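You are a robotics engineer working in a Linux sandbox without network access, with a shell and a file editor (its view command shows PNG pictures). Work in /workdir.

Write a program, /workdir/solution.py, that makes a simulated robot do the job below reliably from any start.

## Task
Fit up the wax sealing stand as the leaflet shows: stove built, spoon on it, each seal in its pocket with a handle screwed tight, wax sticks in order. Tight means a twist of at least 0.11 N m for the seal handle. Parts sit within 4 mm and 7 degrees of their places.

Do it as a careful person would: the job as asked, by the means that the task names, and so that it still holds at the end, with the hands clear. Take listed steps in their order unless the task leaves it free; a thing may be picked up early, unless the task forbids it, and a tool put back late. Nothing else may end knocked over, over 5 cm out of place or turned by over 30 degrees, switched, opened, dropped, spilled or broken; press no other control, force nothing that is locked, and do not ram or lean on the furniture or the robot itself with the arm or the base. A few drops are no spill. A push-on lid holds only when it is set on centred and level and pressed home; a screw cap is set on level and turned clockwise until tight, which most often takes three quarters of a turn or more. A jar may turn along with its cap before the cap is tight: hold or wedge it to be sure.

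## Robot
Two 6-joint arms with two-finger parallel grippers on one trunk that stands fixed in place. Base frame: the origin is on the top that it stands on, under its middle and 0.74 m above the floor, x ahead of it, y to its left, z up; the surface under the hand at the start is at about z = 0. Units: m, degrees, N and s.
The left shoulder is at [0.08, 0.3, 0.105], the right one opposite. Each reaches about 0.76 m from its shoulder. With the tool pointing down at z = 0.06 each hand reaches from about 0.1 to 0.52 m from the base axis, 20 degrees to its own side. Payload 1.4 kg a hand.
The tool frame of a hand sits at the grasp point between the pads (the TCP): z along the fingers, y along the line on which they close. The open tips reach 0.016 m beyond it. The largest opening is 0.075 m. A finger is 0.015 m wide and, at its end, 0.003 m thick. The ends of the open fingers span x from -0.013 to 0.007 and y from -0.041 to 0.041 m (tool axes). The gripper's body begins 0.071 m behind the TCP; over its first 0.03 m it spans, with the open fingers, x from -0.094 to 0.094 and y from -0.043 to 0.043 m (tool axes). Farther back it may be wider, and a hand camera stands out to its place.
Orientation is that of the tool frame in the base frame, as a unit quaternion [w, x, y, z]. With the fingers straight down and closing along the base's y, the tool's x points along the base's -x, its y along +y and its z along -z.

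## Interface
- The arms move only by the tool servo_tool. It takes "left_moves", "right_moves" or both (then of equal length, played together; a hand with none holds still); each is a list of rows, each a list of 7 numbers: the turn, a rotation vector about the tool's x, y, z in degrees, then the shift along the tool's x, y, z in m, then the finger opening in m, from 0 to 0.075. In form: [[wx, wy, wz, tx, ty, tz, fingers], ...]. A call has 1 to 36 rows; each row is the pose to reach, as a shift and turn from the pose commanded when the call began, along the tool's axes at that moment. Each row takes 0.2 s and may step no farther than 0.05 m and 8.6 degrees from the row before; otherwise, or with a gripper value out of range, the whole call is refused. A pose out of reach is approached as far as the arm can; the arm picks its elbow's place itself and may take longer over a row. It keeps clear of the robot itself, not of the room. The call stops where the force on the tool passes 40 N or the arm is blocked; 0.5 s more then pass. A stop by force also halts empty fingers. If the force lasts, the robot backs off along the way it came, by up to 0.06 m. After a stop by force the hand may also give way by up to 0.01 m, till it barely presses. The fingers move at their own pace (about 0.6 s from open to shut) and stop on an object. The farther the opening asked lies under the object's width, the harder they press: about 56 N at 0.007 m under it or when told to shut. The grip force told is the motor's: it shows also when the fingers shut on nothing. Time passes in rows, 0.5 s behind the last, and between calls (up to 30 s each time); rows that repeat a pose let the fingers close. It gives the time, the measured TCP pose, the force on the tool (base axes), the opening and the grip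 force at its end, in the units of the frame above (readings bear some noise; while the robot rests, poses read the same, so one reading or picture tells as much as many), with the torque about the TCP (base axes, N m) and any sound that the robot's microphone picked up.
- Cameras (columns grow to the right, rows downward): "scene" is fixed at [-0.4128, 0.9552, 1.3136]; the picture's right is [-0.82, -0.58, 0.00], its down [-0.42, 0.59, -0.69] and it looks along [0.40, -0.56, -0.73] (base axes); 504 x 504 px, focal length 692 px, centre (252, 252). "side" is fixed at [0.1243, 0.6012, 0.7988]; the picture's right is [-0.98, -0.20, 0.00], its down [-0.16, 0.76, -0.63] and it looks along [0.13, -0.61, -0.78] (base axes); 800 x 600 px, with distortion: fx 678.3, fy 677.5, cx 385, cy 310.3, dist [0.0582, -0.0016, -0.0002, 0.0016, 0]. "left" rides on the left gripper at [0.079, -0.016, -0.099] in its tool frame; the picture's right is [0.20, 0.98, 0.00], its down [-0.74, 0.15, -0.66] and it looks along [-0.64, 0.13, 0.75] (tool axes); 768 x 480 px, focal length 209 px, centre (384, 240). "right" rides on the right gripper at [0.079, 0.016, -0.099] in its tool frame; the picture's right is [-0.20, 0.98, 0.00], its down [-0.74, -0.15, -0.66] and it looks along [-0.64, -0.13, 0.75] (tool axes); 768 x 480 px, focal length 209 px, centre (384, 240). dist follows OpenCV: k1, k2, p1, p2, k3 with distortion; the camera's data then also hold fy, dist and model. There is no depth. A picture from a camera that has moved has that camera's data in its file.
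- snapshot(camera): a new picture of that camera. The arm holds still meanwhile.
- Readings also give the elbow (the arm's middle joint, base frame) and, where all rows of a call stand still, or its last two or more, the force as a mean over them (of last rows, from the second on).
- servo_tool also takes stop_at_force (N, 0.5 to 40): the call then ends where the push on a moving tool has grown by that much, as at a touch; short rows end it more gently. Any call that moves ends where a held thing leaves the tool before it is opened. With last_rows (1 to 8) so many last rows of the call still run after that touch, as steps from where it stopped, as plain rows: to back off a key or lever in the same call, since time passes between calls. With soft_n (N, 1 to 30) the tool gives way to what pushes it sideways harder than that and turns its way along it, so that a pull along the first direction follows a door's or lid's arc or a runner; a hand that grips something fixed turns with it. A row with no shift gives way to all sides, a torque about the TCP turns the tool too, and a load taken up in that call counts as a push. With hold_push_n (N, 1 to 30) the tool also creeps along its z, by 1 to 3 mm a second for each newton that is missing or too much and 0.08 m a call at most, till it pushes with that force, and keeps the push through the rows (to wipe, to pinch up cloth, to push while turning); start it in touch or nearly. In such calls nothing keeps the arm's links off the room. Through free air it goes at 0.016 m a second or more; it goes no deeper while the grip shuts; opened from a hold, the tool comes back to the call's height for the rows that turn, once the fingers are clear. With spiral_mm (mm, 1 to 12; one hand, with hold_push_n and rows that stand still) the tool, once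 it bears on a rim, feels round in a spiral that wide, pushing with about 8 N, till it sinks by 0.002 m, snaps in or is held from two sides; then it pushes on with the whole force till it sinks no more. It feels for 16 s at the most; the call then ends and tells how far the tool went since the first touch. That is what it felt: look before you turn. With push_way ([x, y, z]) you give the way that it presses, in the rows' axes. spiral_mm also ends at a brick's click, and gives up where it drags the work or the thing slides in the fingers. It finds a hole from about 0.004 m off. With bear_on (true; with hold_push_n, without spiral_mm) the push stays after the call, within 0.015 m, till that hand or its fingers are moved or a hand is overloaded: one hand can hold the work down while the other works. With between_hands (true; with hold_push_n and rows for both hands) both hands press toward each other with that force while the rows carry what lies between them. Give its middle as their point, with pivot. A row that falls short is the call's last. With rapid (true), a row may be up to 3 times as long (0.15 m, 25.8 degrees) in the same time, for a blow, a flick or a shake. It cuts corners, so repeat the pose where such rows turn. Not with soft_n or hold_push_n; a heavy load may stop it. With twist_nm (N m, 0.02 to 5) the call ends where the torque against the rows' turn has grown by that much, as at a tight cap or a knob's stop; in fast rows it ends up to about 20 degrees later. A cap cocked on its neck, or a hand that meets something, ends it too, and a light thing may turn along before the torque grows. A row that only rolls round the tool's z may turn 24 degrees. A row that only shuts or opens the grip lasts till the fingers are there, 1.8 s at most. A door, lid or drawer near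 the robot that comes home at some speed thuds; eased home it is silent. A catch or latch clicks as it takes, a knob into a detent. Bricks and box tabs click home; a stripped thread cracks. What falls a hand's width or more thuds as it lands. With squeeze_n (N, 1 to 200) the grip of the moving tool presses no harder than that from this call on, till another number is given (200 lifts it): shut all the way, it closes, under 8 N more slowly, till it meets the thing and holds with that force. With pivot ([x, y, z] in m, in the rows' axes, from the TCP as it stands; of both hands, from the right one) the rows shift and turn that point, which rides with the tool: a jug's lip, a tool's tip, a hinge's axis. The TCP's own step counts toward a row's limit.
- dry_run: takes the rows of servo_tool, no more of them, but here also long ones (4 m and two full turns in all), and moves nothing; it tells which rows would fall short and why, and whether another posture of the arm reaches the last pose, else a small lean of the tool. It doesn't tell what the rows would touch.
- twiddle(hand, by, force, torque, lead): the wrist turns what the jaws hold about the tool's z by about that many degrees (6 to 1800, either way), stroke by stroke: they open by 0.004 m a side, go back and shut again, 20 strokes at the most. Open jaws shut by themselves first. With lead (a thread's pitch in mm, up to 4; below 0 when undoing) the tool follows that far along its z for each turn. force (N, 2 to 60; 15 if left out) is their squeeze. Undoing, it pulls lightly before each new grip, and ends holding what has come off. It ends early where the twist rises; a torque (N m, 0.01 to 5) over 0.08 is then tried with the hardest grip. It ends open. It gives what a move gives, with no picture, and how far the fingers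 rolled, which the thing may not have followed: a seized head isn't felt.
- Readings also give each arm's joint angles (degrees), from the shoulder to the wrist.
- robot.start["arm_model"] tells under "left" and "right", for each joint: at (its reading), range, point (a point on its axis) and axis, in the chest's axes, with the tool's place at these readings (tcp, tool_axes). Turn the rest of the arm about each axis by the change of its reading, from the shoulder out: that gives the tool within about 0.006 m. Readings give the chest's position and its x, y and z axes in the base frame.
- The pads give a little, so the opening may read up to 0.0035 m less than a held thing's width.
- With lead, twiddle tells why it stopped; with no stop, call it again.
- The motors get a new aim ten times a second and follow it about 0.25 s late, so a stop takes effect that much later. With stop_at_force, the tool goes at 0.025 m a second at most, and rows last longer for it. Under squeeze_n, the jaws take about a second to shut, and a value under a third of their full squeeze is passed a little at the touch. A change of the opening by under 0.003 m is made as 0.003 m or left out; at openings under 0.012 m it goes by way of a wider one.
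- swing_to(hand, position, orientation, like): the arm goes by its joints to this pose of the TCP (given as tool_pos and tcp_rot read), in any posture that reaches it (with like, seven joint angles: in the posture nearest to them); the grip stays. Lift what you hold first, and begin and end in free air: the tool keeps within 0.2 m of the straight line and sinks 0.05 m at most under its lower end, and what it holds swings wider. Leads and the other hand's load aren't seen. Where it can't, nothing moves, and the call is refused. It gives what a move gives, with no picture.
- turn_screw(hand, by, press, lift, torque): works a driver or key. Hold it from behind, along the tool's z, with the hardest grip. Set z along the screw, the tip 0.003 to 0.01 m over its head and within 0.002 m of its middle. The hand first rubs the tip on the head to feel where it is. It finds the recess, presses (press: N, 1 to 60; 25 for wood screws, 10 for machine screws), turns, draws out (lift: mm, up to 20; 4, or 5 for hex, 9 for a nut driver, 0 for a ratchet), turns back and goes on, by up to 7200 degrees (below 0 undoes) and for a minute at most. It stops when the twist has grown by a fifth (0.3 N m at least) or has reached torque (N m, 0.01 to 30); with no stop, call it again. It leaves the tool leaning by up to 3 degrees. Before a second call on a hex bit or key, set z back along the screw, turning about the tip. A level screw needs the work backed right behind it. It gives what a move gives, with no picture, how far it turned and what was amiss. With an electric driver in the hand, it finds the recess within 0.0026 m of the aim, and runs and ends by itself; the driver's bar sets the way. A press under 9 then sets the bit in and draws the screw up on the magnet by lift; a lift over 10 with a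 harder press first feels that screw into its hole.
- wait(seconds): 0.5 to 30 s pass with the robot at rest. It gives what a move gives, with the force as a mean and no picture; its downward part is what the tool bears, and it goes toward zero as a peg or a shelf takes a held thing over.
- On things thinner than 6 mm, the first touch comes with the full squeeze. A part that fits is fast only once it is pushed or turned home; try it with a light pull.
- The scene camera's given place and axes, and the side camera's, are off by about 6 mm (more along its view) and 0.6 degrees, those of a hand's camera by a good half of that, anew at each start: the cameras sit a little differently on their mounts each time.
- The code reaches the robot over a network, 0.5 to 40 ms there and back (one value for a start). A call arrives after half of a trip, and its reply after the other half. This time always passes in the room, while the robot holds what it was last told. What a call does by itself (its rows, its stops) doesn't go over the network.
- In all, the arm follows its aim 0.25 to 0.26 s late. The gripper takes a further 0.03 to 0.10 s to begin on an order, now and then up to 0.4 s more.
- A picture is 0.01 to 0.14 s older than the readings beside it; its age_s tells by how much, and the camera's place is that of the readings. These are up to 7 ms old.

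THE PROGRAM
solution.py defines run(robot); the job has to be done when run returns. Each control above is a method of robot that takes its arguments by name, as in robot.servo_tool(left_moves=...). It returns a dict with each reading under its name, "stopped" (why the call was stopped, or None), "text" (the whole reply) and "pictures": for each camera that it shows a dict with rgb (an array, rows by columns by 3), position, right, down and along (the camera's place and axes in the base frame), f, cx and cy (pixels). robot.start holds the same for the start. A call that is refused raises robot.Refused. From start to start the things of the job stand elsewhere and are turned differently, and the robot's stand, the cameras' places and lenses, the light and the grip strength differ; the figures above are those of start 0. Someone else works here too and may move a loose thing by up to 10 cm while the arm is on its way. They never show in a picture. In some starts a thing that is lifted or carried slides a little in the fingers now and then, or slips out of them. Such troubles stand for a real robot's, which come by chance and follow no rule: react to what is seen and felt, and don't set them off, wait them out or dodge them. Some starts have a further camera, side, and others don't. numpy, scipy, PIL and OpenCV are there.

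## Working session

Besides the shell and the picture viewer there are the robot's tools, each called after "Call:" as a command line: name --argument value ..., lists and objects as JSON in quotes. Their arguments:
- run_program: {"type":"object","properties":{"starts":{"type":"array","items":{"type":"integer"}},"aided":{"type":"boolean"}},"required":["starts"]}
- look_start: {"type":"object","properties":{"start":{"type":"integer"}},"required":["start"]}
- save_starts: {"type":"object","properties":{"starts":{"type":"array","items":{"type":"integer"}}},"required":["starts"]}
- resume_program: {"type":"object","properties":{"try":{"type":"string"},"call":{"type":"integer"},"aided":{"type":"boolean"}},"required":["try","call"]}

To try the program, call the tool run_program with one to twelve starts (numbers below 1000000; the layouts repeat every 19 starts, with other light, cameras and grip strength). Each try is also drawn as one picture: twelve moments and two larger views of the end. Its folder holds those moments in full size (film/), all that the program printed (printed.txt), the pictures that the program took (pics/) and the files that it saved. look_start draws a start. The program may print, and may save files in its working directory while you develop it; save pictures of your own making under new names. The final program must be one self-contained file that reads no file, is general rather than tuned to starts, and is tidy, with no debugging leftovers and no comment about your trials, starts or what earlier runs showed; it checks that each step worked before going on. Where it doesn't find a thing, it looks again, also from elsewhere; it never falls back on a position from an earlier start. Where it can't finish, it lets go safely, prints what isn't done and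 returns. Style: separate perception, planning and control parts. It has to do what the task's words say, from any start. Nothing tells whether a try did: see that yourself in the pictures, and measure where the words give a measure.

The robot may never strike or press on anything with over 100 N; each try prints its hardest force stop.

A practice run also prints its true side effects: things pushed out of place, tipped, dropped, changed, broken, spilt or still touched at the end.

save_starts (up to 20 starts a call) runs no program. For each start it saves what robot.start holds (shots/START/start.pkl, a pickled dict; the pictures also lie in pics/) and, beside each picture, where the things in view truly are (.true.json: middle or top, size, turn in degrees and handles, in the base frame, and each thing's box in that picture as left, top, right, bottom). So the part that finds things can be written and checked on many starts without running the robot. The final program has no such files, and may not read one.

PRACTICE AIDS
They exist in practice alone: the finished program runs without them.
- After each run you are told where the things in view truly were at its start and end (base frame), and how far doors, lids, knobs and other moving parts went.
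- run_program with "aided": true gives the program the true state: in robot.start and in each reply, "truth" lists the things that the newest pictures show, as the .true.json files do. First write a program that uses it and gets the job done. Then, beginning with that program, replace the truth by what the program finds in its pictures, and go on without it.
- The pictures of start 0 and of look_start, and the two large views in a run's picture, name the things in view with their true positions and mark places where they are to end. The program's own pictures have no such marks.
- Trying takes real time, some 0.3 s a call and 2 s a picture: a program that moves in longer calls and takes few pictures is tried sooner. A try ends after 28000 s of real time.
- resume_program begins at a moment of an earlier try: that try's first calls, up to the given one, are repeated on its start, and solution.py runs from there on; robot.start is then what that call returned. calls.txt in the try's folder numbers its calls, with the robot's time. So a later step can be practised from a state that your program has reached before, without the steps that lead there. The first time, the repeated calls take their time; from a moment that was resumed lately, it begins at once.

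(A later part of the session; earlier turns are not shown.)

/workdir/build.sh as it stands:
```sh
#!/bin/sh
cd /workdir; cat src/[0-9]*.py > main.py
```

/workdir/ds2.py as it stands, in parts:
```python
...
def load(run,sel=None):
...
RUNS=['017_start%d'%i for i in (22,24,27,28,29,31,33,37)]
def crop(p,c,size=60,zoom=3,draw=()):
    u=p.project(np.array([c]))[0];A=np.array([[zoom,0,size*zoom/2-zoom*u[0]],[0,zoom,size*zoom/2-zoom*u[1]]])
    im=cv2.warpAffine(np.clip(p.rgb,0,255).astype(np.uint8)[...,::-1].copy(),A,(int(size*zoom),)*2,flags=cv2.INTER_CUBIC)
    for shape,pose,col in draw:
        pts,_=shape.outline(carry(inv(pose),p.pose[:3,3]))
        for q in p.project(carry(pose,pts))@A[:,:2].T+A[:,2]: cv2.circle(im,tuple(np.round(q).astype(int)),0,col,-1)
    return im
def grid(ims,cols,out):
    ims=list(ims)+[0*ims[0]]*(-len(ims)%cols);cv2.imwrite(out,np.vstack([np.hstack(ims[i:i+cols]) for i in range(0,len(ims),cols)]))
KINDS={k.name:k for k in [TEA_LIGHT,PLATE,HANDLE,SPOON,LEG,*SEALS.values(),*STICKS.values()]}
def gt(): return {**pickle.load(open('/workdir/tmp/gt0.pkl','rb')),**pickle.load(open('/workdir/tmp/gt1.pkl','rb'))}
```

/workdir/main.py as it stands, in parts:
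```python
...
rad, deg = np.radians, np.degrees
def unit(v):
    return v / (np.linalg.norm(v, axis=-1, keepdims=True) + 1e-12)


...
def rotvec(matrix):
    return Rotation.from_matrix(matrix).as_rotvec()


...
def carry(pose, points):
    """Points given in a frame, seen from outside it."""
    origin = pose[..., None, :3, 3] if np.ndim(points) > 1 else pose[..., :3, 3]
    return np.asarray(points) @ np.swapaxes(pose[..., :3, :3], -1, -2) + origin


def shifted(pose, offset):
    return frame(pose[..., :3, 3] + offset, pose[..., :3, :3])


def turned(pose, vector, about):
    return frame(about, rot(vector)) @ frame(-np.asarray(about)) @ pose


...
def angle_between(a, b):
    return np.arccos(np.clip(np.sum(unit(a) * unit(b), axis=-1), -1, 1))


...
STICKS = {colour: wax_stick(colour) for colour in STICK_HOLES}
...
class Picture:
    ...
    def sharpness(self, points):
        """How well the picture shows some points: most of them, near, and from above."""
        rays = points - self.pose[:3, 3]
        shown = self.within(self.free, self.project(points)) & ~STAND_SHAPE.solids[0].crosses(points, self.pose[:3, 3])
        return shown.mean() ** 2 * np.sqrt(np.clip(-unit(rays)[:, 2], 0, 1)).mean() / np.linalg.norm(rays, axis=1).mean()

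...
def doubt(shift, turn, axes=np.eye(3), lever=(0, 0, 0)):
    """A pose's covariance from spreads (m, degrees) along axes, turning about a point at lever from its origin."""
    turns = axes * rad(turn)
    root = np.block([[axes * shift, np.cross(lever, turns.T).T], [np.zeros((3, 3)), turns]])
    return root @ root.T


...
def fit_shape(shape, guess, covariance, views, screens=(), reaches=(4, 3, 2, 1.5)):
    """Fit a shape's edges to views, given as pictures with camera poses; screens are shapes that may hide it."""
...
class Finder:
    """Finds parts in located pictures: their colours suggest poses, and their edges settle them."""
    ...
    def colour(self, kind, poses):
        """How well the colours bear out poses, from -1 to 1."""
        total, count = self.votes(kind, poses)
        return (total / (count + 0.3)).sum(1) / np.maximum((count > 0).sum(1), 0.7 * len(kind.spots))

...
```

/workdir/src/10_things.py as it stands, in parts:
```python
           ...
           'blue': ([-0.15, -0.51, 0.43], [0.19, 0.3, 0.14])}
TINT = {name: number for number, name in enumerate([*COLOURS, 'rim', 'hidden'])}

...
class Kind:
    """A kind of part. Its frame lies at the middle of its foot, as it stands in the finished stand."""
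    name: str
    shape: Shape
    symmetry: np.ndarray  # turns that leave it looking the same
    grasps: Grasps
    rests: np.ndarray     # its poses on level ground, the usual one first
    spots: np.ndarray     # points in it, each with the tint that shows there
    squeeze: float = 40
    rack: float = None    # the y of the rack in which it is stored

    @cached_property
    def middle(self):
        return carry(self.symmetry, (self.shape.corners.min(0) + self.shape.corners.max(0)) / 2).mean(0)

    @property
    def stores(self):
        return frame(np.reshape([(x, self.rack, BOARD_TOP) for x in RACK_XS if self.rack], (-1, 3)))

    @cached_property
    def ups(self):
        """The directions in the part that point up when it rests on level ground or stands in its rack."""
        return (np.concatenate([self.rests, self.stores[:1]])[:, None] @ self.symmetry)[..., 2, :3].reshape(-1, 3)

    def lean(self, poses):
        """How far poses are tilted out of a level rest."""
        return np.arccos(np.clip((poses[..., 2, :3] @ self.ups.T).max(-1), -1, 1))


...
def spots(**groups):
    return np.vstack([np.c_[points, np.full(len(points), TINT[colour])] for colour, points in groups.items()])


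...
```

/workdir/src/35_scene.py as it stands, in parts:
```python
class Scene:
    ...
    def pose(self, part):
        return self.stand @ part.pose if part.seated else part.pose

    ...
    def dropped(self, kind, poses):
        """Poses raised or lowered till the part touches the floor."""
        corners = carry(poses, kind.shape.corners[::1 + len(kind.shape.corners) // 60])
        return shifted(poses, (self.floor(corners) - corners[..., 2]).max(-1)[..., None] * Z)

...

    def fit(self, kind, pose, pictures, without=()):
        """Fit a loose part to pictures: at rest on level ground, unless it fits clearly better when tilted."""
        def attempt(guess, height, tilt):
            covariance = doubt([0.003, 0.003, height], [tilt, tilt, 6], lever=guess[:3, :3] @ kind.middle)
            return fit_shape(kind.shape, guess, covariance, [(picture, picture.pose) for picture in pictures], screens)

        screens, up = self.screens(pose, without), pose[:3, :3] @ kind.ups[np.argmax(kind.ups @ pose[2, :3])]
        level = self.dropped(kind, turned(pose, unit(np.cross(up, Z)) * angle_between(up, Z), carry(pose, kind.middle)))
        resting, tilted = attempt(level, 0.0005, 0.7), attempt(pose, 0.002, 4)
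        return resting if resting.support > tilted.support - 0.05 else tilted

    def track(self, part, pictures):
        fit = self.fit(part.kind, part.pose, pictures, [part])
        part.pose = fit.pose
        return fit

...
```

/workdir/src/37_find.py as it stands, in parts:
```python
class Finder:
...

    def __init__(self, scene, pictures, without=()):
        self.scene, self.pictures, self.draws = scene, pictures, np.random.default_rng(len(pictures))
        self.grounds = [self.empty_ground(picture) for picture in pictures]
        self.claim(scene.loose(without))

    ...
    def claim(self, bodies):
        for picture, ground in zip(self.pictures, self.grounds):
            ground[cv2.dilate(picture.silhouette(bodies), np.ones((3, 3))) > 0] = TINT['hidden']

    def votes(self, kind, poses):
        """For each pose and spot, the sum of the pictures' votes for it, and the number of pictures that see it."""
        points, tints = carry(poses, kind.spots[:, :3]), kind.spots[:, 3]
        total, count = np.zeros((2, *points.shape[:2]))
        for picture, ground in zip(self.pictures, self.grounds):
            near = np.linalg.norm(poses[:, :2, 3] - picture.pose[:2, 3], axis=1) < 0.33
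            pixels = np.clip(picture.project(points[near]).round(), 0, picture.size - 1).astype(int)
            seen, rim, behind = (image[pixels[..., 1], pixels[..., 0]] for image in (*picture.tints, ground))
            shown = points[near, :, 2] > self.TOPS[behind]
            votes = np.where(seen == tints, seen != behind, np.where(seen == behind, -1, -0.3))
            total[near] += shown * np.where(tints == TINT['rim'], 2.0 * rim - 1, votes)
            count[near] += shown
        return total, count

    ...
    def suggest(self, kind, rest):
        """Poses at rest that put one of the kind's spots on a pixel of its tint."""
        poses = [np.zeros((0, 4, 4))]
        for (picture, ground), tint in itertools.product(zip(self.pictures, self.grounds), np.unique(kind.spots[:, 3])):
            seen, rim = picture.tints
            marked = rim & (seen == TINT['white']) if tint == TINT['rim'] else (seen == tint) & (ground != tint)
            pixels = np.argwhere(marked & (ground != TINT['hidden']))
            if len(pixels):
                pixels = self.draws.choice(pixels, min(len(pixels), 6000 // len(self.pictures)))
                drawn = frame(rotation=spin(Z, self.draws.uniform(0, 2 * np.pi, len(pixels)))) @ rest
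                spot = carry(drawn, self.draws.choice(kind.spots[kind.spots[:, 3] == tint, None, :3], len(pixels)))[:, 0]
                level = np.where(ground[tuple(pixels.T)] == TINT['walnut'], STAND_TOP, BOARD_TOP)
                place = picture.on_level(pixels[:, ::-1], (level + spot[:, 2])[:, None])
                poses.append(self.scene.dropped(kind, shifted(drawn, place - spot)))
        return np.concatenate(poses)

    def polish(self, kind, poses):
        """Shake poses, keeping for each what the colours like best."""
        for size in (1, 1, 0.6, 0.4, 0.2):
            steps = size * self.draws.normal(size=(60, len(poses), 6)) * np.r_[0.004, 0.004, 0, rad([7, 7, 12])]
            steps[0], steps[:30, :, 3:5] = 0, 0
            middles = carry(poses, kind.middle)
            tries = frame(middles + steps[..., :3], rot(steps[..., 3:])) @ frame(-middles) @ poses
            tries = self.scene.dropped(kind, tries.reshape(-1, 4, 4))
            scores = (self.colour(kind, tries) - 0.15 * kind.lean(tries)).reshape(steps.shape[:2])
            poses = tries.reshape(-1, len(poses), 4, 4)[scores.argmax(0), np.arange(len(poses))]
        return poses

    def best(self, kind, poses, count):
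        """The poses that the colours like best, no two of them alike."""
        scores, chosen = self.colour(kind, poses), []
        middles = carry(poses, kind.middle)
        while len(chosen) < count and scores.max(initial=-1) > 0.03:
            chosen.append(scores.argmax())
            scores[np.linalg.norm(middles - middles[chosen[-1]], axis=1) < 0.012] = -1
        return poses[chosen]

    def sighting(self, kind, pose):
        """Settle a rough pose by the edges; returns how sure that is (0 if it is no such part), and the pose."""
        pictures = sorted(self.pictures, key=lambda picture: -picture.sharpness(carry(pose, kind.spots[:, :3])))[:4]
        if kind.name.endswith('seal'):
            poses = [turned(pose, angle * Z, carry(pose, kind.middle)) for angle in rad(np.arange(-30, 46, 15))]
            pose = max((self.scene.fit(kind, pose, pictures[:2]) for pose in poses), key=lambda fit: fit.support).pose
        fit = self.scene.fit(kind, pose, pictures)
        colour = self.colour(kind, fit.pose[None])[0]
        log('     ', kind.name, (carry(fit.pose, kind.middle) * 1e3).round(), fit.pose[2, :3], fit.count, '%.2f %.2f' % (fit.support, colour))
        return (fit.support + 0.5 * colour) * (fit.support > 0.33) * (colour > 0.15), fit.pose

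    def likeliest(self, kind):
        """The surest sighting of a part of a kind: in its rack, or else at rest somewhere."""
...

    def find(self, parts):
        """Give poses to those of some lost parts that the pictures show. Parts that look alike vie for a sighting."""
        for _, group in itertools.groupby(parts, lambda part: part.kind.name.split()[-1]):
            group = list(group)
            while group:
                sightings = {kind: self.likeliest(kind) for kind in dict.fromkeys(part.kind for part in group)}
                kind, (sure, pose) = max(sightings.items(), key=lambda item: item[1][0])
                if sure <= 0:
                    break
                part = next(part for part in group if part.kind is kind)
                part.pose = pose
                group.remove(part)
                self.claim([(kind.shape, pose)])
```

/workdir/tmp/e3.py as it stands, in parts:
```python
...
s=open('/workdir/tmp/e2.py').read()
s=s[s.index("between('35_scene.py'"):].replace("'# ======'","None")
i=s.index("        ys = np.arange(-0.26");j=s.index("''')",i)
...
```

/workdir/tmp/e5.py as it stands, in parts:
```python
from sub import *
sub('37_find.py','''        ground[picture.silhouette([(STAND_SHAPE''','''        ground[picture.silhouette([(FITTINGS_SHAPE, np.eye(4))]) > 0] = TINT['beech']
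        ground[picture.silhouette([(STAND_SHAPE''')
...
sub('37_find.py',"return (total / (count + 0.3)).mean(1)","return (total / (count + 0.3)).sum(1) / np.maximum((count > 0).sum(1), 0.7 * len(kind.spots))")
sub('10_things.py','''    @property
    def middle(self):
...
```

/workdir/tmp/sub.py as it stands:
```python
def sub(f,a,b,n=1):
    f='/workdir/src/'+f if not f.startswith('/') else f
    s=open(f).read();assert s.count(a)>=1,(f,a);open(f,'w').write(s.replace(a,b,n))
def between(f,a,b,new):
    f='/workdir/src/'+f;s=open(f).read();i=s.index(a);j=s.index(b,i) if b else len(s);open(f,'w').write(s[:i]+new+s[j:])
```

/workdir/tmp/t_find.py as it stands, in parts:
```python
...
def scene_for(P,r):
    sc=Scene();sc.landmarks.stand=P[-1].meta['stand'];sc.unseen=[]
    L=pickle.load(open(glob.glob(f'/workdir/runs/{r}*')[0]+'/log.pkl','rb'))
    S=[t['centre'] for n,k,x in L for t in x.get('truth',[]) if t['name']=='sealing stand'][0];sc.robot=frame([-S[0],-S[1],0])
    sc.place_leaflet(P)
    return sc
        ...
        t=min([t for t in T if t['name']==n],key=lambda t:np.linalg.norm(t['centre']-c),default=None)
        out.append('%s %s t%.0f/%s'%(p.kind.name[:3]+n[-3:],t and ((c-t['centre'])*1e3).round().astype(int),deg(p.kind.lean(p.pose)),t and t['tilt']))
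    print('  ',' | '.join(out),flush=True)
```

View /workdir/tmp/m.png

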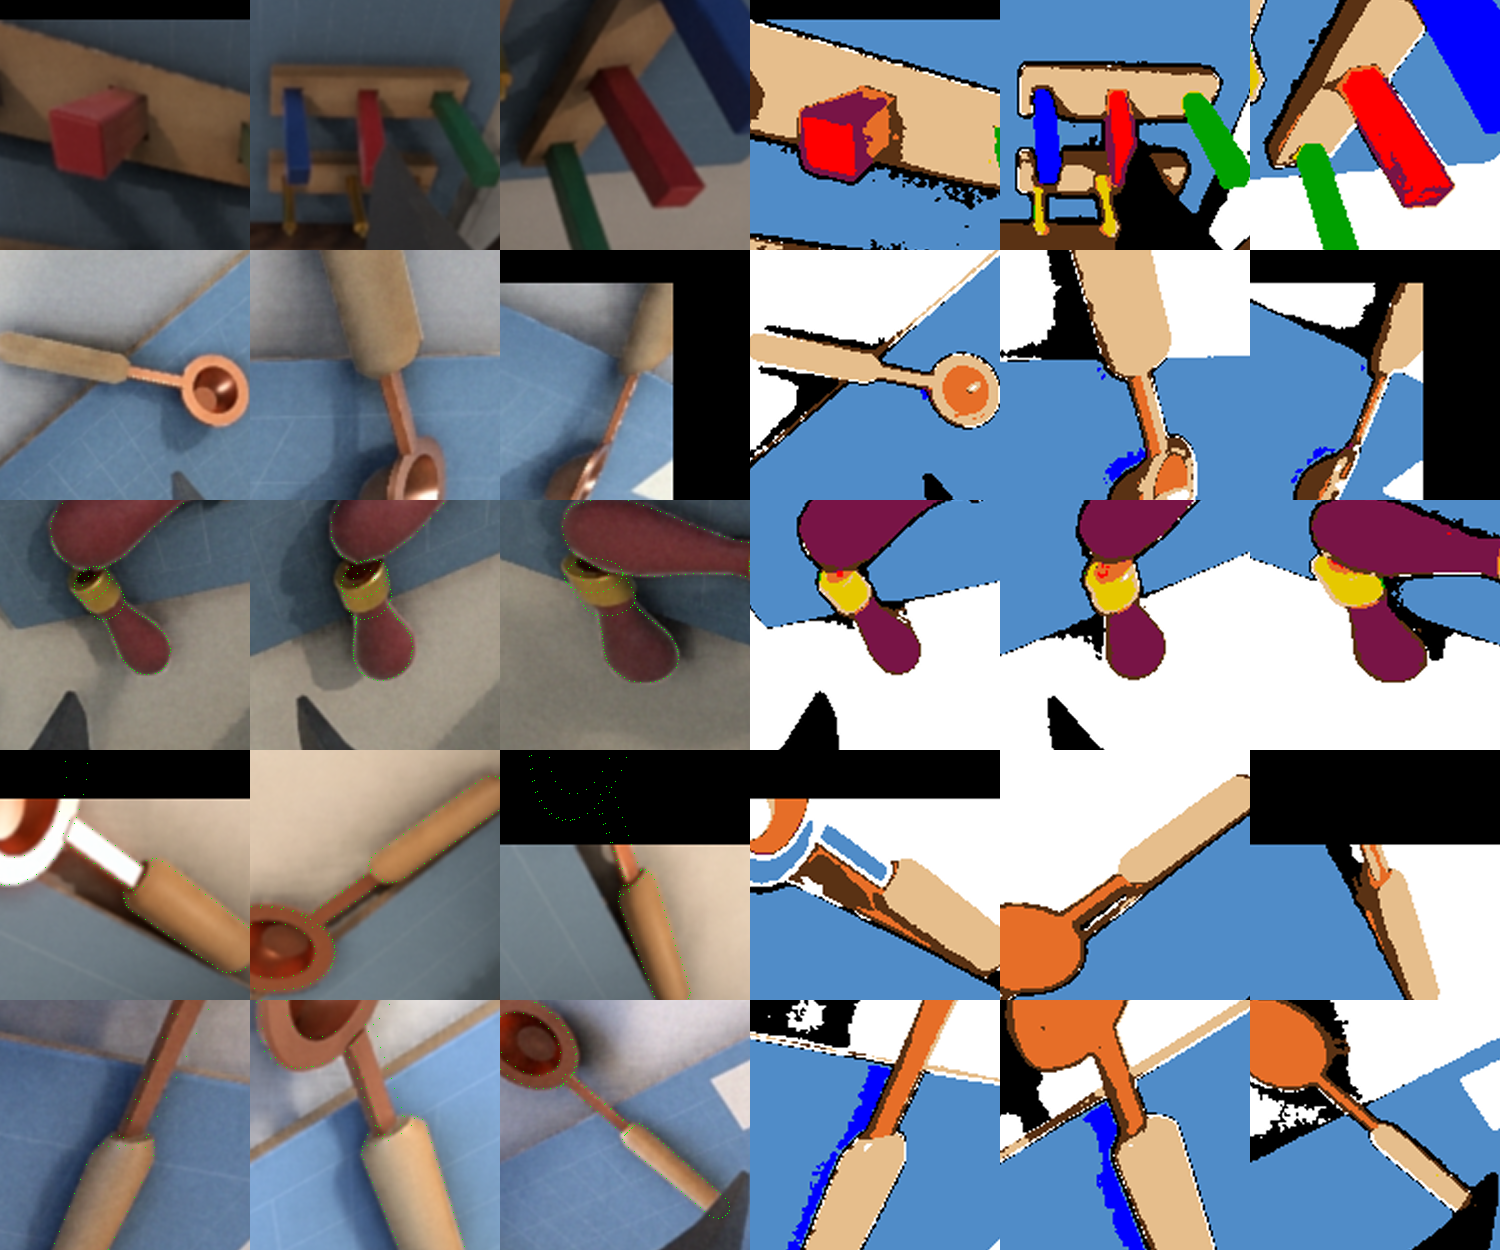

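```bash
cd /workdir && cat > tmp/e6.py <<'E'
from sub import *
sub('10_things.py',"TINT = {name","AKIN = [{'red', 'maroon'}, {'copper', 'beech'}, {'copper', 'brass'}]  # easily taken for each other\nTINT = {name")
sub('37_find.py','''    def __init__(self, scene, pictures, without''','''    LIKENESS = np.array([[1 if a == b else 0.4 if {a, b} in AKIN else -0.3 for a in TINT] for b in TINT])

    def __init__(self, scene, pictures, without''')
sub('37_find.py',"np.where(seen == tints, seen != behind, np.where(seen == behind, -1, -0.3))","np.where(seen == behind, -1.0 * (seen != tints), self.LIKENESS[seen, tints])")
between('37_find.py',"        if kind.name.endswith('seal')","        colour = self","""        fit = self.scene.fit(kind, pose, pictures, tries=12)
""")
between('35_scene.py','    def fit(','    def track','''    def fit(self, kind, pose, pictures, without=(), tries=0):
        """Fit a loose part to pictures: at rest on level ground, unless it fits clearly better when tilted.
        A weak fit is tried again from shaken poses."""
        def attempt(guess, height, tilt, count=None):
            covariance = doubt([0.003, 0.003, height], [tilt, tilt, 6], lever=guess[:3, :3] @ kind.middle)
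            return fit_shape(kind.shape, guess, covariance, views[:count], screens)

        def levelled(guess):
            up = guess[:3, :3] @ kind.ups[np.argmax(kind.ups @ guess[2, :3])]
            return self.dropped(kind, turned(guess, unit(np.cross(up, Z)) * angle_between(up, Z), carry(guess, kind.middle)))

        views, screens = [(picture, picture.pose) for picture in pictures], self.screens(pose, without)
        best, draws = attempt(pose, 0.002, 6), np.random.default_rng(0)
        for k in range(tries):
            if best.support > 0.62 or best.support < 0.03 * (k - 3):
                break
            turn = best.pose[:3, :3] @ (draws.normal(size=3) * np.minimum(0.006 / kind.reach, rad(20)))
            guess = shifted(turned(best.pose, turn, carry(best.pose, kind.middle)), draws.normal(size=3) * [0.002, 0.002, 0.001])
            best = max(best, attempt(levelled(guess) if k % 3 == 0 else guess, 0.002, 6), key=lambda fit: fit.support)
        resting = attempt(levelled(best.pose), 0.0005, 0.7)
        return resting if resting.support > best.support - 0.04 else best

''')
sub('35_scene.py',', count=None','');sub('35_scene.py','views[:count]','views')
sub('10_things.py','''    @property
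    def stores''','''    @cached_property
    def reach(self):
        """How far it stands out from each axis through its middle."""
        return np.linalg.norm(np.cross((self.shape.corners - self.middle)[:, None], np.eye(3)), axis=2).max(0)

    @property
    def stores''')
sub('37_find.py',"rad([7, 7, 12])","rad([9, 9, 12])")
E
./py tmp/e6.py; ./build.sh; sed -i "s/deg(p.kind.lean(p.pose)),t and/deg(angle_between(p.pose[:3,2],Z)),t and/; s/    print('  ',' | '.join(out),flush=True)/    print('  ',' | '.join(o for o in out if 'v' in sys.argv[1] or not re.search(r'(ick|leg|eal) .[-01 ]*. t0.0',o)),flush=True)/" tmp/t_find.py
cat > tmp/allfind.sh <<'E'
(./py tmp/t_find.py q 0 1 2 3 > tmp/o1.txt; ./py tmp/t_find.py qs 0 1 2 3 >> tmp/o1.txt) & (./py tmp/t_find.py q 4 5 6 7 > tmp/o2.txt; ./py tmp/t_find.py qs 4 5 6 7 >> tmp/o2.txt); wait; cat tmp/o1.txt tmp/o2.txt | sed 's/\[ */[/g; s/  */ /g'
E
sh tmp/allfind.sh
```

```text
Traceback (most recent call last):
  File "/workdir/tmp/t_find.py", line 18, in <module>
    Finder(sc,P).find(sc.parts);print(r,len(P),'%.0fs'%(time.time()-t0));out=[]
    ~~~~~~~~~~~~~~~~~^^^^^^^^^^
  File "/workdir/main.py", line 1053, in find
    sightings = {kind: self.likeliest(kind) for kind in dict.fromkeys(part.kind for part in group)}
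                       ~~~~~~~~~~~~~~^^^^^^
  File "/workdir/main.py", line 1039, in likeliest
    sightings = [(0, None)] + [self.sighting(kind, pose) for pose in self.best(kind, kind.stores, 3)]
                                                                     ~~~~~~~~~^^^^^^^^^^^^^^^^^^^^^^
  File "/workdir/main.py", line 1022, in best
    scores, chosen = self.colour(kind, poses), []
                     ~~~~~~~~~~~^^^^^^^^^^^^^
  File "/workdir/main.py", line 989, in colour
    total, count = self.votes(kind, poses)
                   ~~~~~~~~~~^^^^^^^^^^^^^
  File "/workdir/main.py", line 982, in votes
    votes = np.where(seen == behind, -1.0 * (seen != tints), self.LIKENESS[seen, tints])
                                                             ~~~~~~~~~~~~~^^^^^^^^^^^^^
IndexError: arrays used as indices must be of integer (or boolean) type
Traceback (most recent call last):
  File "/workdir/tmp/t_find.py", line 18, in <module>
    Finder(sc,P).find(sc.parts);print(r,len(P),'%.0fs'%(time.time()-t0));out=[]
    ~~~~~~~~~~~~~~~~~^^^^^^^^^^
  File "/workdir/main.py", line 1053, in find
    sightings = {kind: self.likeliest(kind) for kind in dict.fromkeys(part.kind for part in group)}
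                       ~~~~~~~~~~~~~~^^^^^^
  File "/workdir/main.py", line 1039, in likeliest
    sightings = [(0, None)] + [self.sighting(kind, pose) for pose in self.best(kind, kind.stores, 3)]
                                                                     ~~~~~~~~~^^^^^^^^^^^^^^^^^^^^^^
  File "/workdir/main.py", line 1022, in best
    scores, chosen = self.colour(kind, poses), []
                     ~~~~~~~~~~~^^^^^^^^^^^^^
  File "/workdir/main.py", line 989, in colour
    total, count = self.votes(kind, poses)
                   ~~~~~~~~~~^^^^^^^^^^^^^
  File "/workdir/main.py", line 982, in votes
    votes = np.where(seen == behind, -1.0 * (seen != tints), self.LIKENESS[seen, tints])
                                                             ~~~~~~~~~~~~~^^^^^^^^^^^^^
IndexError: arrays used as indices must be of integer (or boolean) type
Traceback (most recent call last):
  File "/workdir/tmp/t_find.py", line 18, in <module>
    Finder(sc,P).find(sc.parts);print(r,len(P),'%.0fs'%(time.time()-t0));out=[]
    ~~~~~~~~~~~~~~~~~^^^^^^^^^^
  File "/workdir/main.py", line 1053, in find
    sightings = {kind: self.likeliest(kind) for kind in dict.fromkeys(part.kind for part in group)}
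                       ~~~~~~~~~~~~~~^^^^^^
  File "/workdir/main.py", line 1039, in likeliest
    sightings = [(0, None)] + [self.sighting(kind, pose) for pose in self.best(kind, kind.stores, 3)]
                                                                     ~~~~~~~~~^^^^^^^^^^^^^^^^^^^^^^
  File "/workdir/main.py", line 1022, in best
    scores, chosen = self.colour(kind, poses), []
                     ~~~~~~~~~~~^^^^^^^^^^^^^
  File "/workdir/main.py", line 989, in colour
    total, count = self.votes(kind, poses)
                   ~~~~~~~~~~^^^^^^^^^^^^^
  File "/workdir/main.py", line 982, in votes
    votes = np.where(seen == behind, -1.0 * (seen != tints), self.LIKENESS[seen, tints])
                                                             ~~~~~~~~~~~~~^^^^^^^^^^^^^
IndexError: arrays used as indices must be of integer (or boolean) type
Traceback (most recent call last):
  File "/workdir/tmp/t_find.py", line 18, in <module>
    Finder(sc,P).find(sc.parts);print(r,len(P),'%.0fs'%(time.time()-t0));out=[]
    ~~~~~~~~~~~~~~~~~^^^^^^^^^^
  File "/workdir/main.py", line 1053, in find
    sightings = {kind: self.likeliest(kind) for kind in dict.fromkeys(part.kind for part in group)}
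                       ~~~~~~~~~~~~~~^^^^^^
  File "/workdir/main.py", line 1039, in likeliest
    sightings = [(0, None)] + [self.sighting(kind, pose) for pose in self.best(kind, kind.stores, 3)]
                                                                     ~~~~~~~~~^^^^^^^^^^^^^^^^^^^^^^
  File "/workdir/main.py", line 1022, in best
    scores, chosen = self.colour(kind, poses), []
                     ~~~~~~~~~~~^^^^^^^^^^^^^
  File "/workdir/main.py", line 989, in colour
    total, count = self.votes(kind, poses)
                   ~~~~~~~~~~^^^^^^^^^^^^^
  File "/workdir/main.py", line 982, in votes
    votes = np.where(seen == behind, -1.0 * (seen != tints), self.LIKENESS[seen, tints])
                                                             ~~~~~~~~~~~~~^^^^^^^^^^^^^
IndexError: arrays used as indices must be of integer (or boolean) type
```

```bash
cd /workdir && sed -i 's/kind.spots\[:, :3\]), kind.spots\[:, 3\]$/kind.spots[:, :3]), kind.spots[:, 3].astype(int)/' src/37_find.py && ./build.sh && sh tmp/allfind.sh 2>&1 | tail -40
```

```text
017_start22 22 16s
 seadle [1 1 0] t84/85 | seadle [0 0 -1] t84/85 | seadle [0 1 1] t84/85 | meloon [1 0 -1] t3/4 | stoate [-6 -3 0] t0/0 | teaght [0 1 1] t0/0
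017_start24 24 14s
 seadle [0 1 1] t84/84 | seadle [0 -1 0] t94/94 | seadle [-1 0 0] t84/85 | meloon [0 0 0] t3/4 | stoate [4 -6 0] t0/0 | teaght [0 1 1] t1/0
017_start27 25 15s
 seadle [0 1 0] t84/85 | seadle [1 0 0] t85/85 | seadle [1 0 0] t84/84 | meloon [0 0 -1] t8/10 | stoate [6 1 0] t0/0 | teaght [0 1 0] t3/0
017_start28 25 14s
 seadle [0 0 1] t84/84 | seadle [0 1 1] t84/84 | seadle [1 0 1] t84/84 | melting spoon MISSING | stoate [4 6 1] t16/16 | teaght [0 0 1] t0/0
017_start22 14 13s
 seadle [1 0 -1] t84/85 | seadle [0 -1 0] t84/85 | seadle [0 0 -1] t85/85 | meloon [1 0 -1] t3/4 | stoate [-6 -3 0] t0/0 | teaght [0 1 1] t0/0
017_start24 14 13s
 seadle [0 1 1] t84/84 | seadle [-1 0 1] t84/85 | seadle [-4 -1 3] t93/94 | meloon [0 0 0] t3/4 | stoate [4 -6 0] t0/0 | teaght [0 1 1] t0/0
017_start27 14 12s
 seadle [0 1 0] t84/85 | seadle [0 0 0] t85/85 | seadle [1 0 -1] t84/84 | meloon [0 0 -1] t8/10 | stoate [6 1 0] t0/0 | teaght [0 1 0] t0/0
017_start28 16 11s
 seadle [0 0 1] t84/84 | seadle [1 0 0] t84/84 | seadle [0 0 1] t84/84 | meloon [0 -1 -1] t3/4 | stoate [4 6 1] t16/16 | teaght [1 0 1] t3/0
017_start29 24 15s
 red wax stick MISSING | seadle [0 1 1] t84/84 | seadle [0 0 1] t84/85 | seadle [1 0 -2] t101/101 | meloon [0 0 0] t31/39 | stoate [5 -4 1] t14/14 | teaght [0 0 1] t0/0
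017_start31 23 11s
 seadle [-1 0 0] t94/95 | seadle [1 0 0] t84/85 | seadle [0 -1 0] t84/85 | meloon [0 0 -1] t3/4 | stoate [6 2 1] t15/15 | teaght [0 0 2] t2/0
017_start33 23 14s
 stoleg [-1 0 1] t1/0 | seadle [0 0 1] t84/85 | seadle [1 0 1] t84/84 | seadle [0 1 1] t84/85 | meloon [0 0 0] t18/20 | stoate [4 6 0] t0/0 | teaght [-1 0 1] t25/25
017_start37 24 13s
 seadle [0 0 1] t84/85 | seadle [0 0 0] t85/84 | seadle [0 0 0] t76/77 | meloon [0 -1 -1] t22/23 | stoate [-1 6 0] t0/0 | teaght [0 0 1] t0/0
017_start29 15 12s
 redick [-1 -2 -2] t5/6 | seadle [0 1 1] t84/84 | seadle [1 0 1] t84/85 | seadle [1 0 -2] t102/101 | meloon [1 0 0] t37/39 | stoate [5 -4 1] t14/14 | teaght [0 0 1] t0/0
017_start31 15 11s
 seadle [1 0 0] t84/85 | seadle [0 -1 -1] t84/85 | seadle [-1 0 0] t95/95 | meloon [0 0 -1] t3/4 | stoate [6 2 1] t15/15 | teaght [0 0 1] t0/0
017_start33 14 13s
 stoleg [-1 0 1] t1/0 | seadle [1 0 0] t84/84 | seadle [0 0 1] t84/85 | seadle [0 0 1] t84/85 | meloon [0 0 0] t15/20 | stoate [4 6 0] t0/0 | teaght [-1 1 1] t23/25
017_start37 14 9s
 seadle [0 0 0] t77/77 | seadle [0 0 0] t84/85 | seadle [0 -1 0] t84/84 | meloon [0 -1 -1] t21/23 | stoate [-1 6 0] t0/0 | teaght [0 0 1] t0/0
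```

```bash
cd /workdir && ./py tmp/t_find.py v 3 | grep -E "spoon"; ./py tmp/t_find.py v 4 | grep -E "red|spoon"
```

```text
      melting spoon [ 229. -380.    7.] [-0.1  0.   1. ] 759 0.00 0.00
      melting spoon [-127. -579.    7.] [-0.1 -0.   1. ] 116 0.01 0.33
      melting spoon [-108. -578.    7.] [ 0.1 -0.7  0.7] 153 0.06 0.11
   redick [0 0 0] t0/0 | greick [0 0 0] t0/0 | bluick [0 0 0] t0/0 | stoleg [0 0 0] t0/0 | stoleg [0 0 0] t0/0 | stoleg [0 0 0] t0/0 | seadle [0 0 1] t84/84 | seadle [0 1 1] t84/84 | seadle [1 0 1] t84/84 | melting spoon MISSING | stoate [4 6 1] t16/16 | teaght [0 0 1] t0/0 | squeal [0 0 0] t0/0 | hexeal [ 0  0 -1] t0/0 | ovaeal [ 0  0 -1] t0/0
      red wax stick [ 13. 267.  54.] [ 0.  -0.1  1. ] 274 0.39 0.53
      red wax stick [ 13. 267.  54.] [ 0.  -0.1  1. ] 274 0.39 0.53
      red wax stick [ 21. 265.  55.] [ 0.1 -0.   1. ] 249 0.42 -0.17
      red wax stick [  98. -329.   14.] [-1. -0.  0.] 456 0.22 0.18
      red wax stick [  56. -304.   25.] [-0.9 -0.2 -0.3] 441 0.19 0.24
      melting spoon [-221.  173.   13.] [-0.1  0.5  0.9] 582 0.46 0.60
      melting spoon [-216.  177.   13.] [-0.2  0.6  0.8] 585 0.29 0.50
      melting spoon [-243.  159.   13.] [-0.1  0.1  1. ] 542 0.14 -0.14
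   red wax stick MISSING | greick [0 0 0] t0/0 | bluick [0 0 0] t0/0 | stoleg [0 0 0] t0/0 | stoleg [1 0 0] t0/0 | stoleg [0 0 0] t0/0 | seadle [0 1 1] t84/84 | seadle [0 0 1] t84/85 | seadle [ 1  0 -2] t101/101 | meloon [0 0 0] t31/39 | stoate [ 5 -4  1] t14/14 | teaght [0 0 1] t0/0 | squeal [ 0  0 -1] t0/0 | hexeal [0 0 0] t0/0 | ovaeal [0 0 0] t0/0
```

```bash
cd /workdir && cat > tmp/v6.py <<'E'
from ds2 import *
from t_find import *
r=4;P,T=load(RUNS[r]);P=[p for p in P if p.located];sc=scene_for(P,RUNS[r])
print([(t['centre'],t['tilt'],t['yaw'],t['size']) for t in T if 'stick' in t['name']])
k=STICKS['red'];pose=k.stores[1];V=sorted(P,key=lambda p:-p.sharpness(carry(pose,k.spots[:,:3])))[:5]
f=sc.fit(k,pose,V[:4],tries=12);print(f.support,carry(f.pose,k.middle)*1e3,deg(rotvec(f.pose[:3,:3])),[p.counts for p in V],[p.n for p in V])
ims=[crop(p,carry(pose,k.middle),140,2.2,[(k.shape,q,(0,255,0))]) for q in (pose,f.pose) for p in V]
grid(ims,5,'tmp/m.png')
E
./py tmp/v6.py
```

```text
leaflet 0.0020000000000000573 0.954152062535286 -0.008582505537629497
[(array([0. , 0.3, 0.1]), 6, -90.0, [0.011, 0.011, 0.09]), (array([0.1, 0.3, 0.1]), 0, -90.0, [0.011, 0.011, 0.09]), (array([-0. ,  0.3,  0.1]), 0, -90.0, [0.011, 0.011, 0.09])]Traceback (most recent call last):
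  File "/workdir/tmp/v6.py", line 6, in <module>
    f=sc.fit(k,pose,V[:4],tries=12);print(f.support,carry(f.pose,k.middle)*1e3,deg(rotvec(f.pose[:3,:3])),[p.counts for p in V],[p.n for p in V])
                                                                                                           ^^^^^^^^
AttributeError: 'Picture' object has no attribute 'counts'. Did you mean: 'mount'?
```

View /workdir/tmp/m.png

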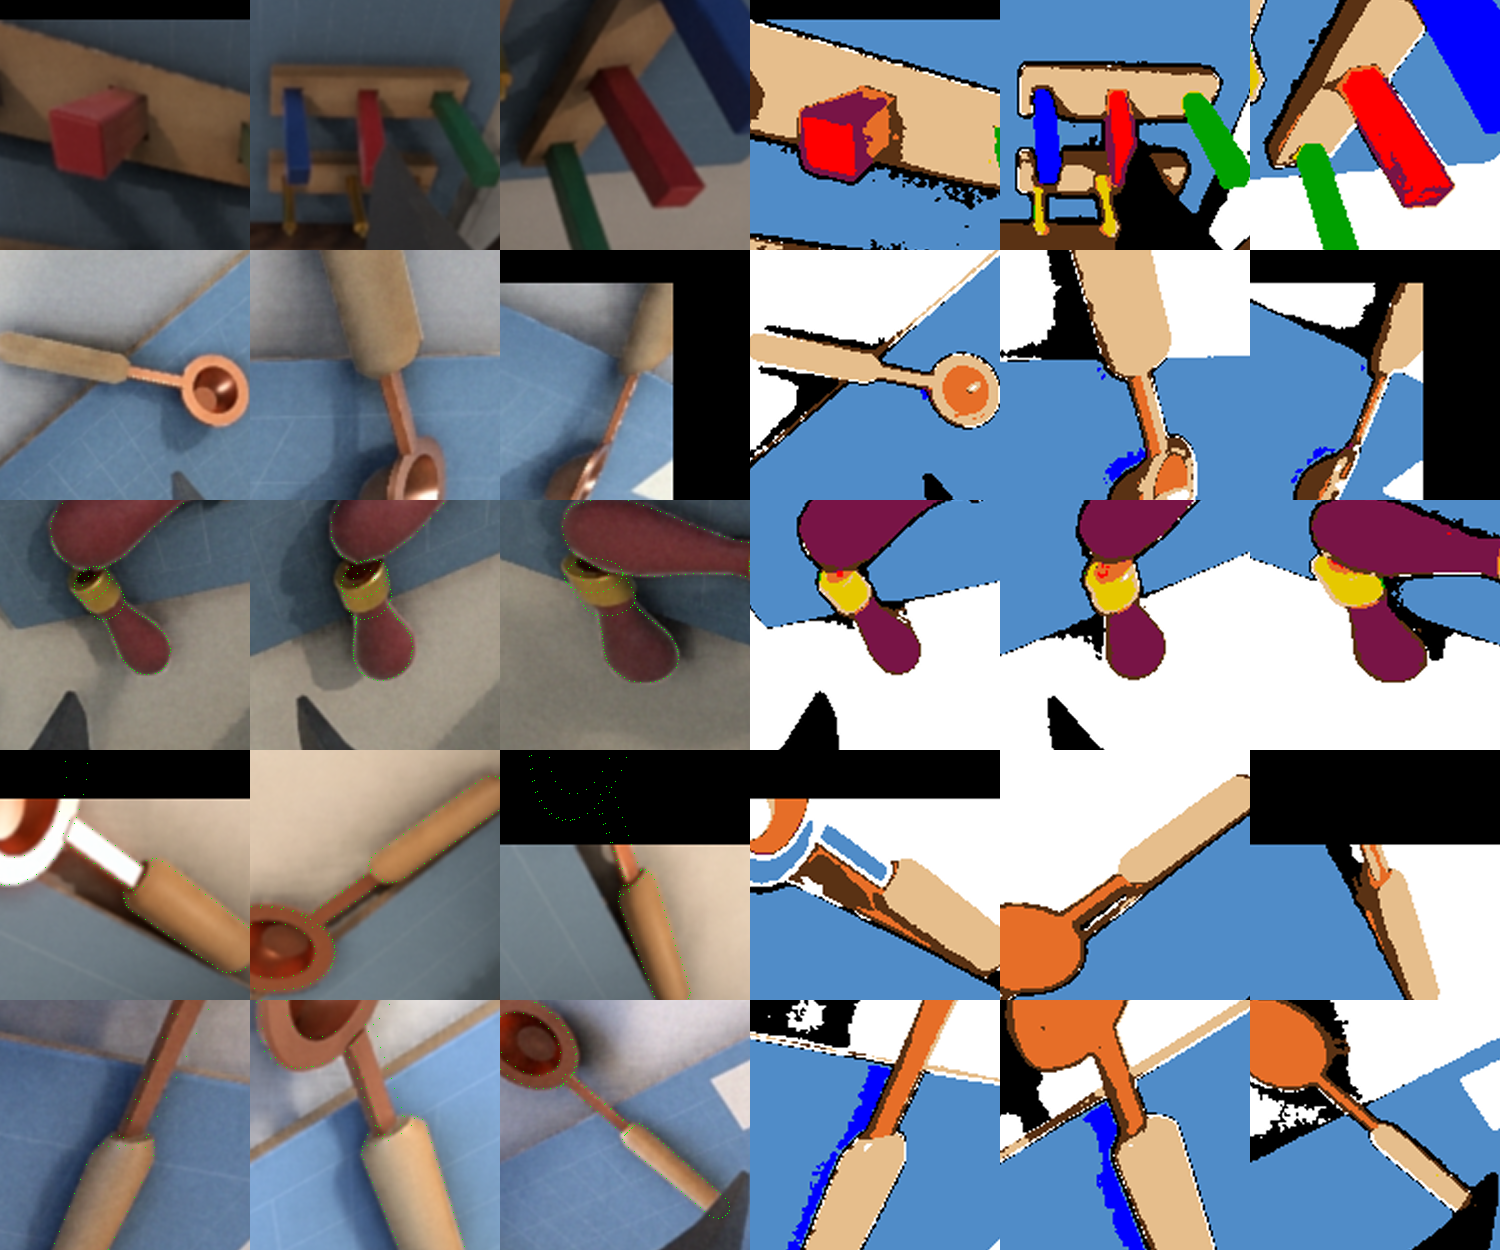

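```bash
cd /workdir && cat > tmp/e7.py <<'E'
from sub import *
between('37_find.py',"            pixels = np.argwhere(marked","                drawn =","""            _, patches, sizes, _ = cv2.connectedComponentsWithStats((marked & (ground != TINT['hidden'])).astype(np.uint8))
            pixels = np.argwhere(patches)
            if len(pixels):
                chances = 1 / (sizes[patches[patches > 0], cv2.CC_STAT_AREA] + 400)
                pixels = self.draws.choice(pixels, min(len(pixels), 8000 // len(self.pictures)), p=chances / chances.sum())
""")
between('37_find.py',"        sightings = [(0, None)] +","    def find(","""        sightings = [(0, None)]
        for unusual, rest in enumerate([None] * bool(kind.rack) + list(kind.rests)):
            if max(sure for sure, _ in sightings) < (0.5 if kind.rack else 1.0):
                poses = self.best(kind, kind.stores if rest is None else self.suggest(kind, rest), 20, -0.3)
                for pose in self.best(kind, self.polish(kind, poses), 3, 0.15) if len(poses) else []:
                    sure, pose = self.sighting(kind, pose)
                    sightings.append((sure - 0.05 * unusual, pose))
        return max(sightings, key=lambda sighting: sighting[0])

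""")
sub('37_find.py',"poses, count):","poses, count, least):");sub('37_find.py',"> 0.03:","> least:")
sub('37_find.py',"""            group = list(group)
            while group:
                sightings = {kind: self.likeliest(kind) for kind in dict.fromkeys(part.kind for part in group)}
""","""            group, sightings = list(group), {}
            while group:
                sightings = {kind: sightings.get(kind) or self.likeliest(kind) for kind in dict.fromkeys(part.kind for part in group)}
""")
sub('37_find.py',"""                self.claim([(kind.shape, pose)])
""","""                self.claim([(kind.shape, pose)])
                sightings = {kind: (sure, other) for kind, (sure, other) in sightings.items()
                             if sure <= 0 or np.linalg.norm((other - pose)[:3, 3]) > 0.03}
""")
E
./py tmp/e7.py; ./build.sh && sh tmp/allfind.sh 2>&1 | tail -40
```

```text
017_start22 22 15s
 greick [6 3 0] t9/0 | seadle [1 1 0] t84/85 | seadle [0 0 0] t84/85 | seadle [0 1 1] t85/85 | meloon [1 0 -1] t3/4 | stoate [-6 -3 0] t0/0 | teaght [0 1 1] t0/0
017_start24 24 15s
 seadle [0 1 1] t84/84 | seadle [0 -1 0] t94/94 | seadle [-1 0 0] t84/85 | meloon [0 0 0] t3/4 | stoate [4 -6 0] t0/0 | teaght [0 0 2] t1/0
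017_start27 25 16s
 red wax stick MISSING | seadle [1 1 -1] t84/85 | seadle [1 0 0] t85/85 | seadle [1 0 0] t84/84 | meloon [0 0 -1] t8/10 | stoate [6 1 0] t0/0 | teaght [0 1 0] t3/0
017_start28 25 15s
 seadle [0 0 1] t84/84 | seadle [0 1 1] t84/84 | seadle [1 0 0] t84/84 | melting spoon MISSING | stoate [4 6 1] t16/16 | teaght [0 0 1] t0/0
017_start22 14 12s
 seadle [1 0 -1] t84/85 | seadle [0 -1 0] t84/85 | seadle [0 1 0] t85/85 | meloon [1 0 -1] t3/4 | stoate [-6 -3 0] t0/0 | teaght [0 1 1] t0/0
017_start24 14 12s
 seadle [0 1 1] t84/84 | seadle [-1 0 1] t84/85 | seadle [-1 -1 1] t95/94 | meloon [0 0 0] t3/4 | stoate [4 -6 0] t0/0 | teaght [0 1 1] t0/0
017_start27 14 11s
 seadle [0 1 0] t84/85 | seadle [0 0 0] t84/85 | seadle [1 0 0] t84/84 | meloon [0 0 -1] t8/10 | stoate [6 1 0] t0/0 | teaght [0 1 0] t0/0
017_start28 16 12s
 seadle [0 0 1] t84/84 | seadle [0 0 1] t84/84 | seadle [1 0 0] t84/84 | meloon [0 -1 -1] t3/4 | stoate [4 6 1] t16/16 | teaght [1 0 1] t3/0
017_start29 24 14s
 redick [0 0 0] t7/6 | seadle [0 1 0] t84/84 | seadle [0 0 1] t84/85 | seadle [1 0 -1] t101/101 | meloon [0 1 -1] t31/39 | stoate [5 -4 1] t14/14 | teaght [0 0 1] t0/0
017_start31 23 14s
 seadle [-1 0 0] t95/95 | seadle [1 0 0] t84/85 | seadle [0 -1 0] t84/85 | meloon [0 0 -1] t3/4 | stoate [6 2 1] t15/15 | teaght [0 0 2] t2/0
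017_start33 23 14s
 stoleg [0 0 1] t1/0 | stoleg [-1 0 1] t1/0 | seadle [0 0 1] t84/85 | seadle [1 0 1] t84/84 | seadle [0 1 1] t84/85 | meloon [0 0 -1] t18/20 | stoate [4 6 0] t0/0 | tea light MISSING
017_start37 24 13s
 seadle [0 0 1] t84/85 | seadle [0 0 0] t85/84 | seadle [0 0 0] t76/77 | meloon [0 -1 0] t30/23 | stoate [-1 6 0] t0/0 | teaght [0 0 1] t0/0
017_start29 15 12s
 redick [0 -1 0] t6/6 | seadle [0 1 1] t84/84 | seadle [1 0 1] t84/85 | seadle [1 0 -2] t102/101 | meloon [1 0 -1] t37/39 | stoate [5 -4 1] t14/14 | teaght [0 0 1] t0/0
017_start31 15 12s
 seadle [1 0 -1] t84/85 | seadle [0 -1 -1] t84/85 | seadle [-1 0 0] t95/95 | meloon [0 0 -1] t3/4 | stoate [6 2 1] t15/15 | teaght [0 0 1] t0/0
017_start33 14 11s
 seadle [1 0 0] t84/84 | seadle [0 0 1] t84/85 | seadle [0 0 1] t84/85 | meloon [1 0 0] t22/20 | stoate [4 6 0] t0/0 | teaght [-1 1 1] t25/25
017_start37 14 11s
 seadle [0 0 0] t77/77 | seadle [0 -1 0] t84/84 | seadle [0 0 0] t84/85 | meloon [0 -1 -1] t21/23 | stoate [-1 6 0] t0/0 | teaght [0 0 1] t0/0
```

```bash
cd /workdir && cat > tmp/v7.py <<'E'
from ds2 import *
from t_find import *
G=gt()
for r,name in [(3,'melting spoon'),(6,'tea light'),(2,'red wax stick'),(0,'green wax stick')]:
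    P,T=load(RUNS[r]);P=[p for p in P if p.located];sc=scene_for(P,RUNS[r]);k=KINDS[name]
    pose=[g[2] for g in G[RUNS[r]] if g[0]==name][0] if 'stick' not in name else k.stores[1+('green' in name)]
    F=Finder(sc,P);print(name,'true colour %.2f'%F.colour(k,pose[None])[0],[(p.n,round(c,2)) for p in P if (c:=float(Finder(sc,[p]).colour(k,pose[None])[0]))])
    S=F.suggest(k,k.rests[0]) if not k.rack else k.stores;d=np.linalg.norm(carry(S,k.middle)-carry(pose,k.middle),axis=1);c=F.colour(k,S);print(len(S),(d<.01).sum(),c[d<.01].max(initial=-1),c.max())
    B=F.best(k,S,20,-.3);print((F.colour(k,B)*100).round(),(np.linalg.norm(carry(B,k.middle)-carry(pose,k.middle),axis=1)*1e3).round())
    B=F.polish(k,B);print((F.colour(k,B)*100).round(),(np.linalg.norm(carry(B,k.middle)-carry(pose,k.middle),axis=1)*1e3).round(),deg(k.lean(B)).round())
    F.sighting(k,pose);F.likeliest(k)
E
./py tmp/v7.py
```

```text
leaflet 0.0020000000000000573 0.9616786525363014 -0.012583148973282575
melting spoon true colour 0.55 [(0, 0.43), (2, 0.35), (3, 0.42), (4, 0.41), (5, 0.04), (6, 0.6), (8, 0.27), (13, 0.49), (17, 0.14), (18, 0.34), (19, 0.44), (20, 0.77), (21, 0.49), (23, 0.51)]
14034 120 0.3793064589469132 0.3793064589469132
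[38. 24. 24. 20. 13. 11.  8.  8.  8.  3.  1.  1.  0.  0.  0.  0.  0.  0.  0.  0.] [  4. 533. 523. 514.  16. 517. 526. 526. 538. 489.  10. 344. 536. 521. 558. 547. 544. 560. 550. 526.]
[54. 49. 53. 53. 52. 24. 50. 23. 20. 63. 50.  7.  0. 28. 20.  0.  0.  0. 45. 37.] [  2. 527. 515. 505.   2. 526. 529. 523. 538. 496.   3. 343. 536. 523. 558. 547. 544. 560. 538. 528.] [ 3.  5.  0.  2.  4.  1.  0. 10. 11.  8. 17.  0.  0.  0.  0.  0.  0.  0.  0.  0.]
      melting spoon [-172.  -52.   15.] [-0. -0.  1.] 650 0.68 0.55
      melting spoon [-172.  -52.   15.] [-0. -0.  1.] 650 0.68 0.55
      melting spoon [ 235. -379.    7.] [-0.1 -0.   1. ] 756 0.00 0.24
      melting spoon [ -59. -557.   13.] [ 0.2 -0.1  1. ] 541 0.12 0.12
leaflet 0.02600000000000008 0.9492206902339541 -0.008523342714137194
tea light true colour 0.51 [(2, 0.26), (6, 0.18), (10, 0.44), (18, 0.54), (19, 0.22), (22, 0.36)]
10546 271 0.029527519918042106 0.1465201465201465
[15. 14. 14. 13.  8.  7.  7.  6.  5.  4.  4.  4.  3.  3.  3.  3.  2.  1.  0.  0.] [250. 251. 298. 214. 323. 415. 268. 281. 196. 408. 424. 350. 275.   2. 257. 277. 346. 183. 209. 436.]
[18. 25. 24. 17. 16.  7. 16. 28.  6. 11. 14. 11. 15. 27. 15. 22.  8.  1.  0. 17.] [251. 247. 304. 213. 322. 415. 276. 277. 197. 410. 427. 353. 270.   1. 255. 289. 344. 184. 209. 437.] [ 0.  0.  0.  0.  0.  0.  0.  2.  0.  2. 18.  2.  0. 14.  2.  2.  0.  0.  0. 10.]
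      tea light [-232.  116.   15.] [ 0.3 -0.2  0.9] 366 0.69 0.51
      tea light [ 59. 194.  15.] [0.1 0.  1. ] 188 0.41 -0.11
      tea light [ 13. 261.  16.] [0. 0. 1.] 166 0.25 0.14
      tea light [ 14. 194.  16.] [-0. -0.  1.] 155 0.31 -0.06
leaflet 0.004000000000000059 1.0346477605119537 -0.009799573343596544
red wax stick true colour 0.80 [(0, 0.12), (2, 0.37), (3, 0.31), (11, 0.77), (12, 0.77), (13, 0.31)]
3 1 0.7976157332922725 0.7976157332922725
[ 80. -21. -28.] [ 0. 45. 45.]
[ 92. -15. -28.] [ 8. 43. 45.] [7. 0. 0.]
      red wax stick [ 15. 265.  54.] [-0.  0.  1.] 289 0.59 0.79
      red wax stick [ 15. 265.  54.] [-0.  0.  1.] 289 0.59 0.81
leaflet 5.551115123125783e-17 0.8261570670387962 -0.04952688405990211
green wax stick true colour 0.84 [(2, 0.18), (3, 0.18), (11, 0.7), (12, 0.67)]
3 1 0.8394704385604285 0.8394704385604285
[ 84. -27. -27.] [ 0. 45. 90.]
[ 88. -17. -26.] [ 6. 36. 93.] [0. 1. 0.]
      green wax stick [ 61. 265.  54.] [0. 0. 1.] 364 0.53 0.86
      green wax stick [ 66. 268.  54.] [ 0.1 -0.1  1. ] 335 0.37 0.72
```

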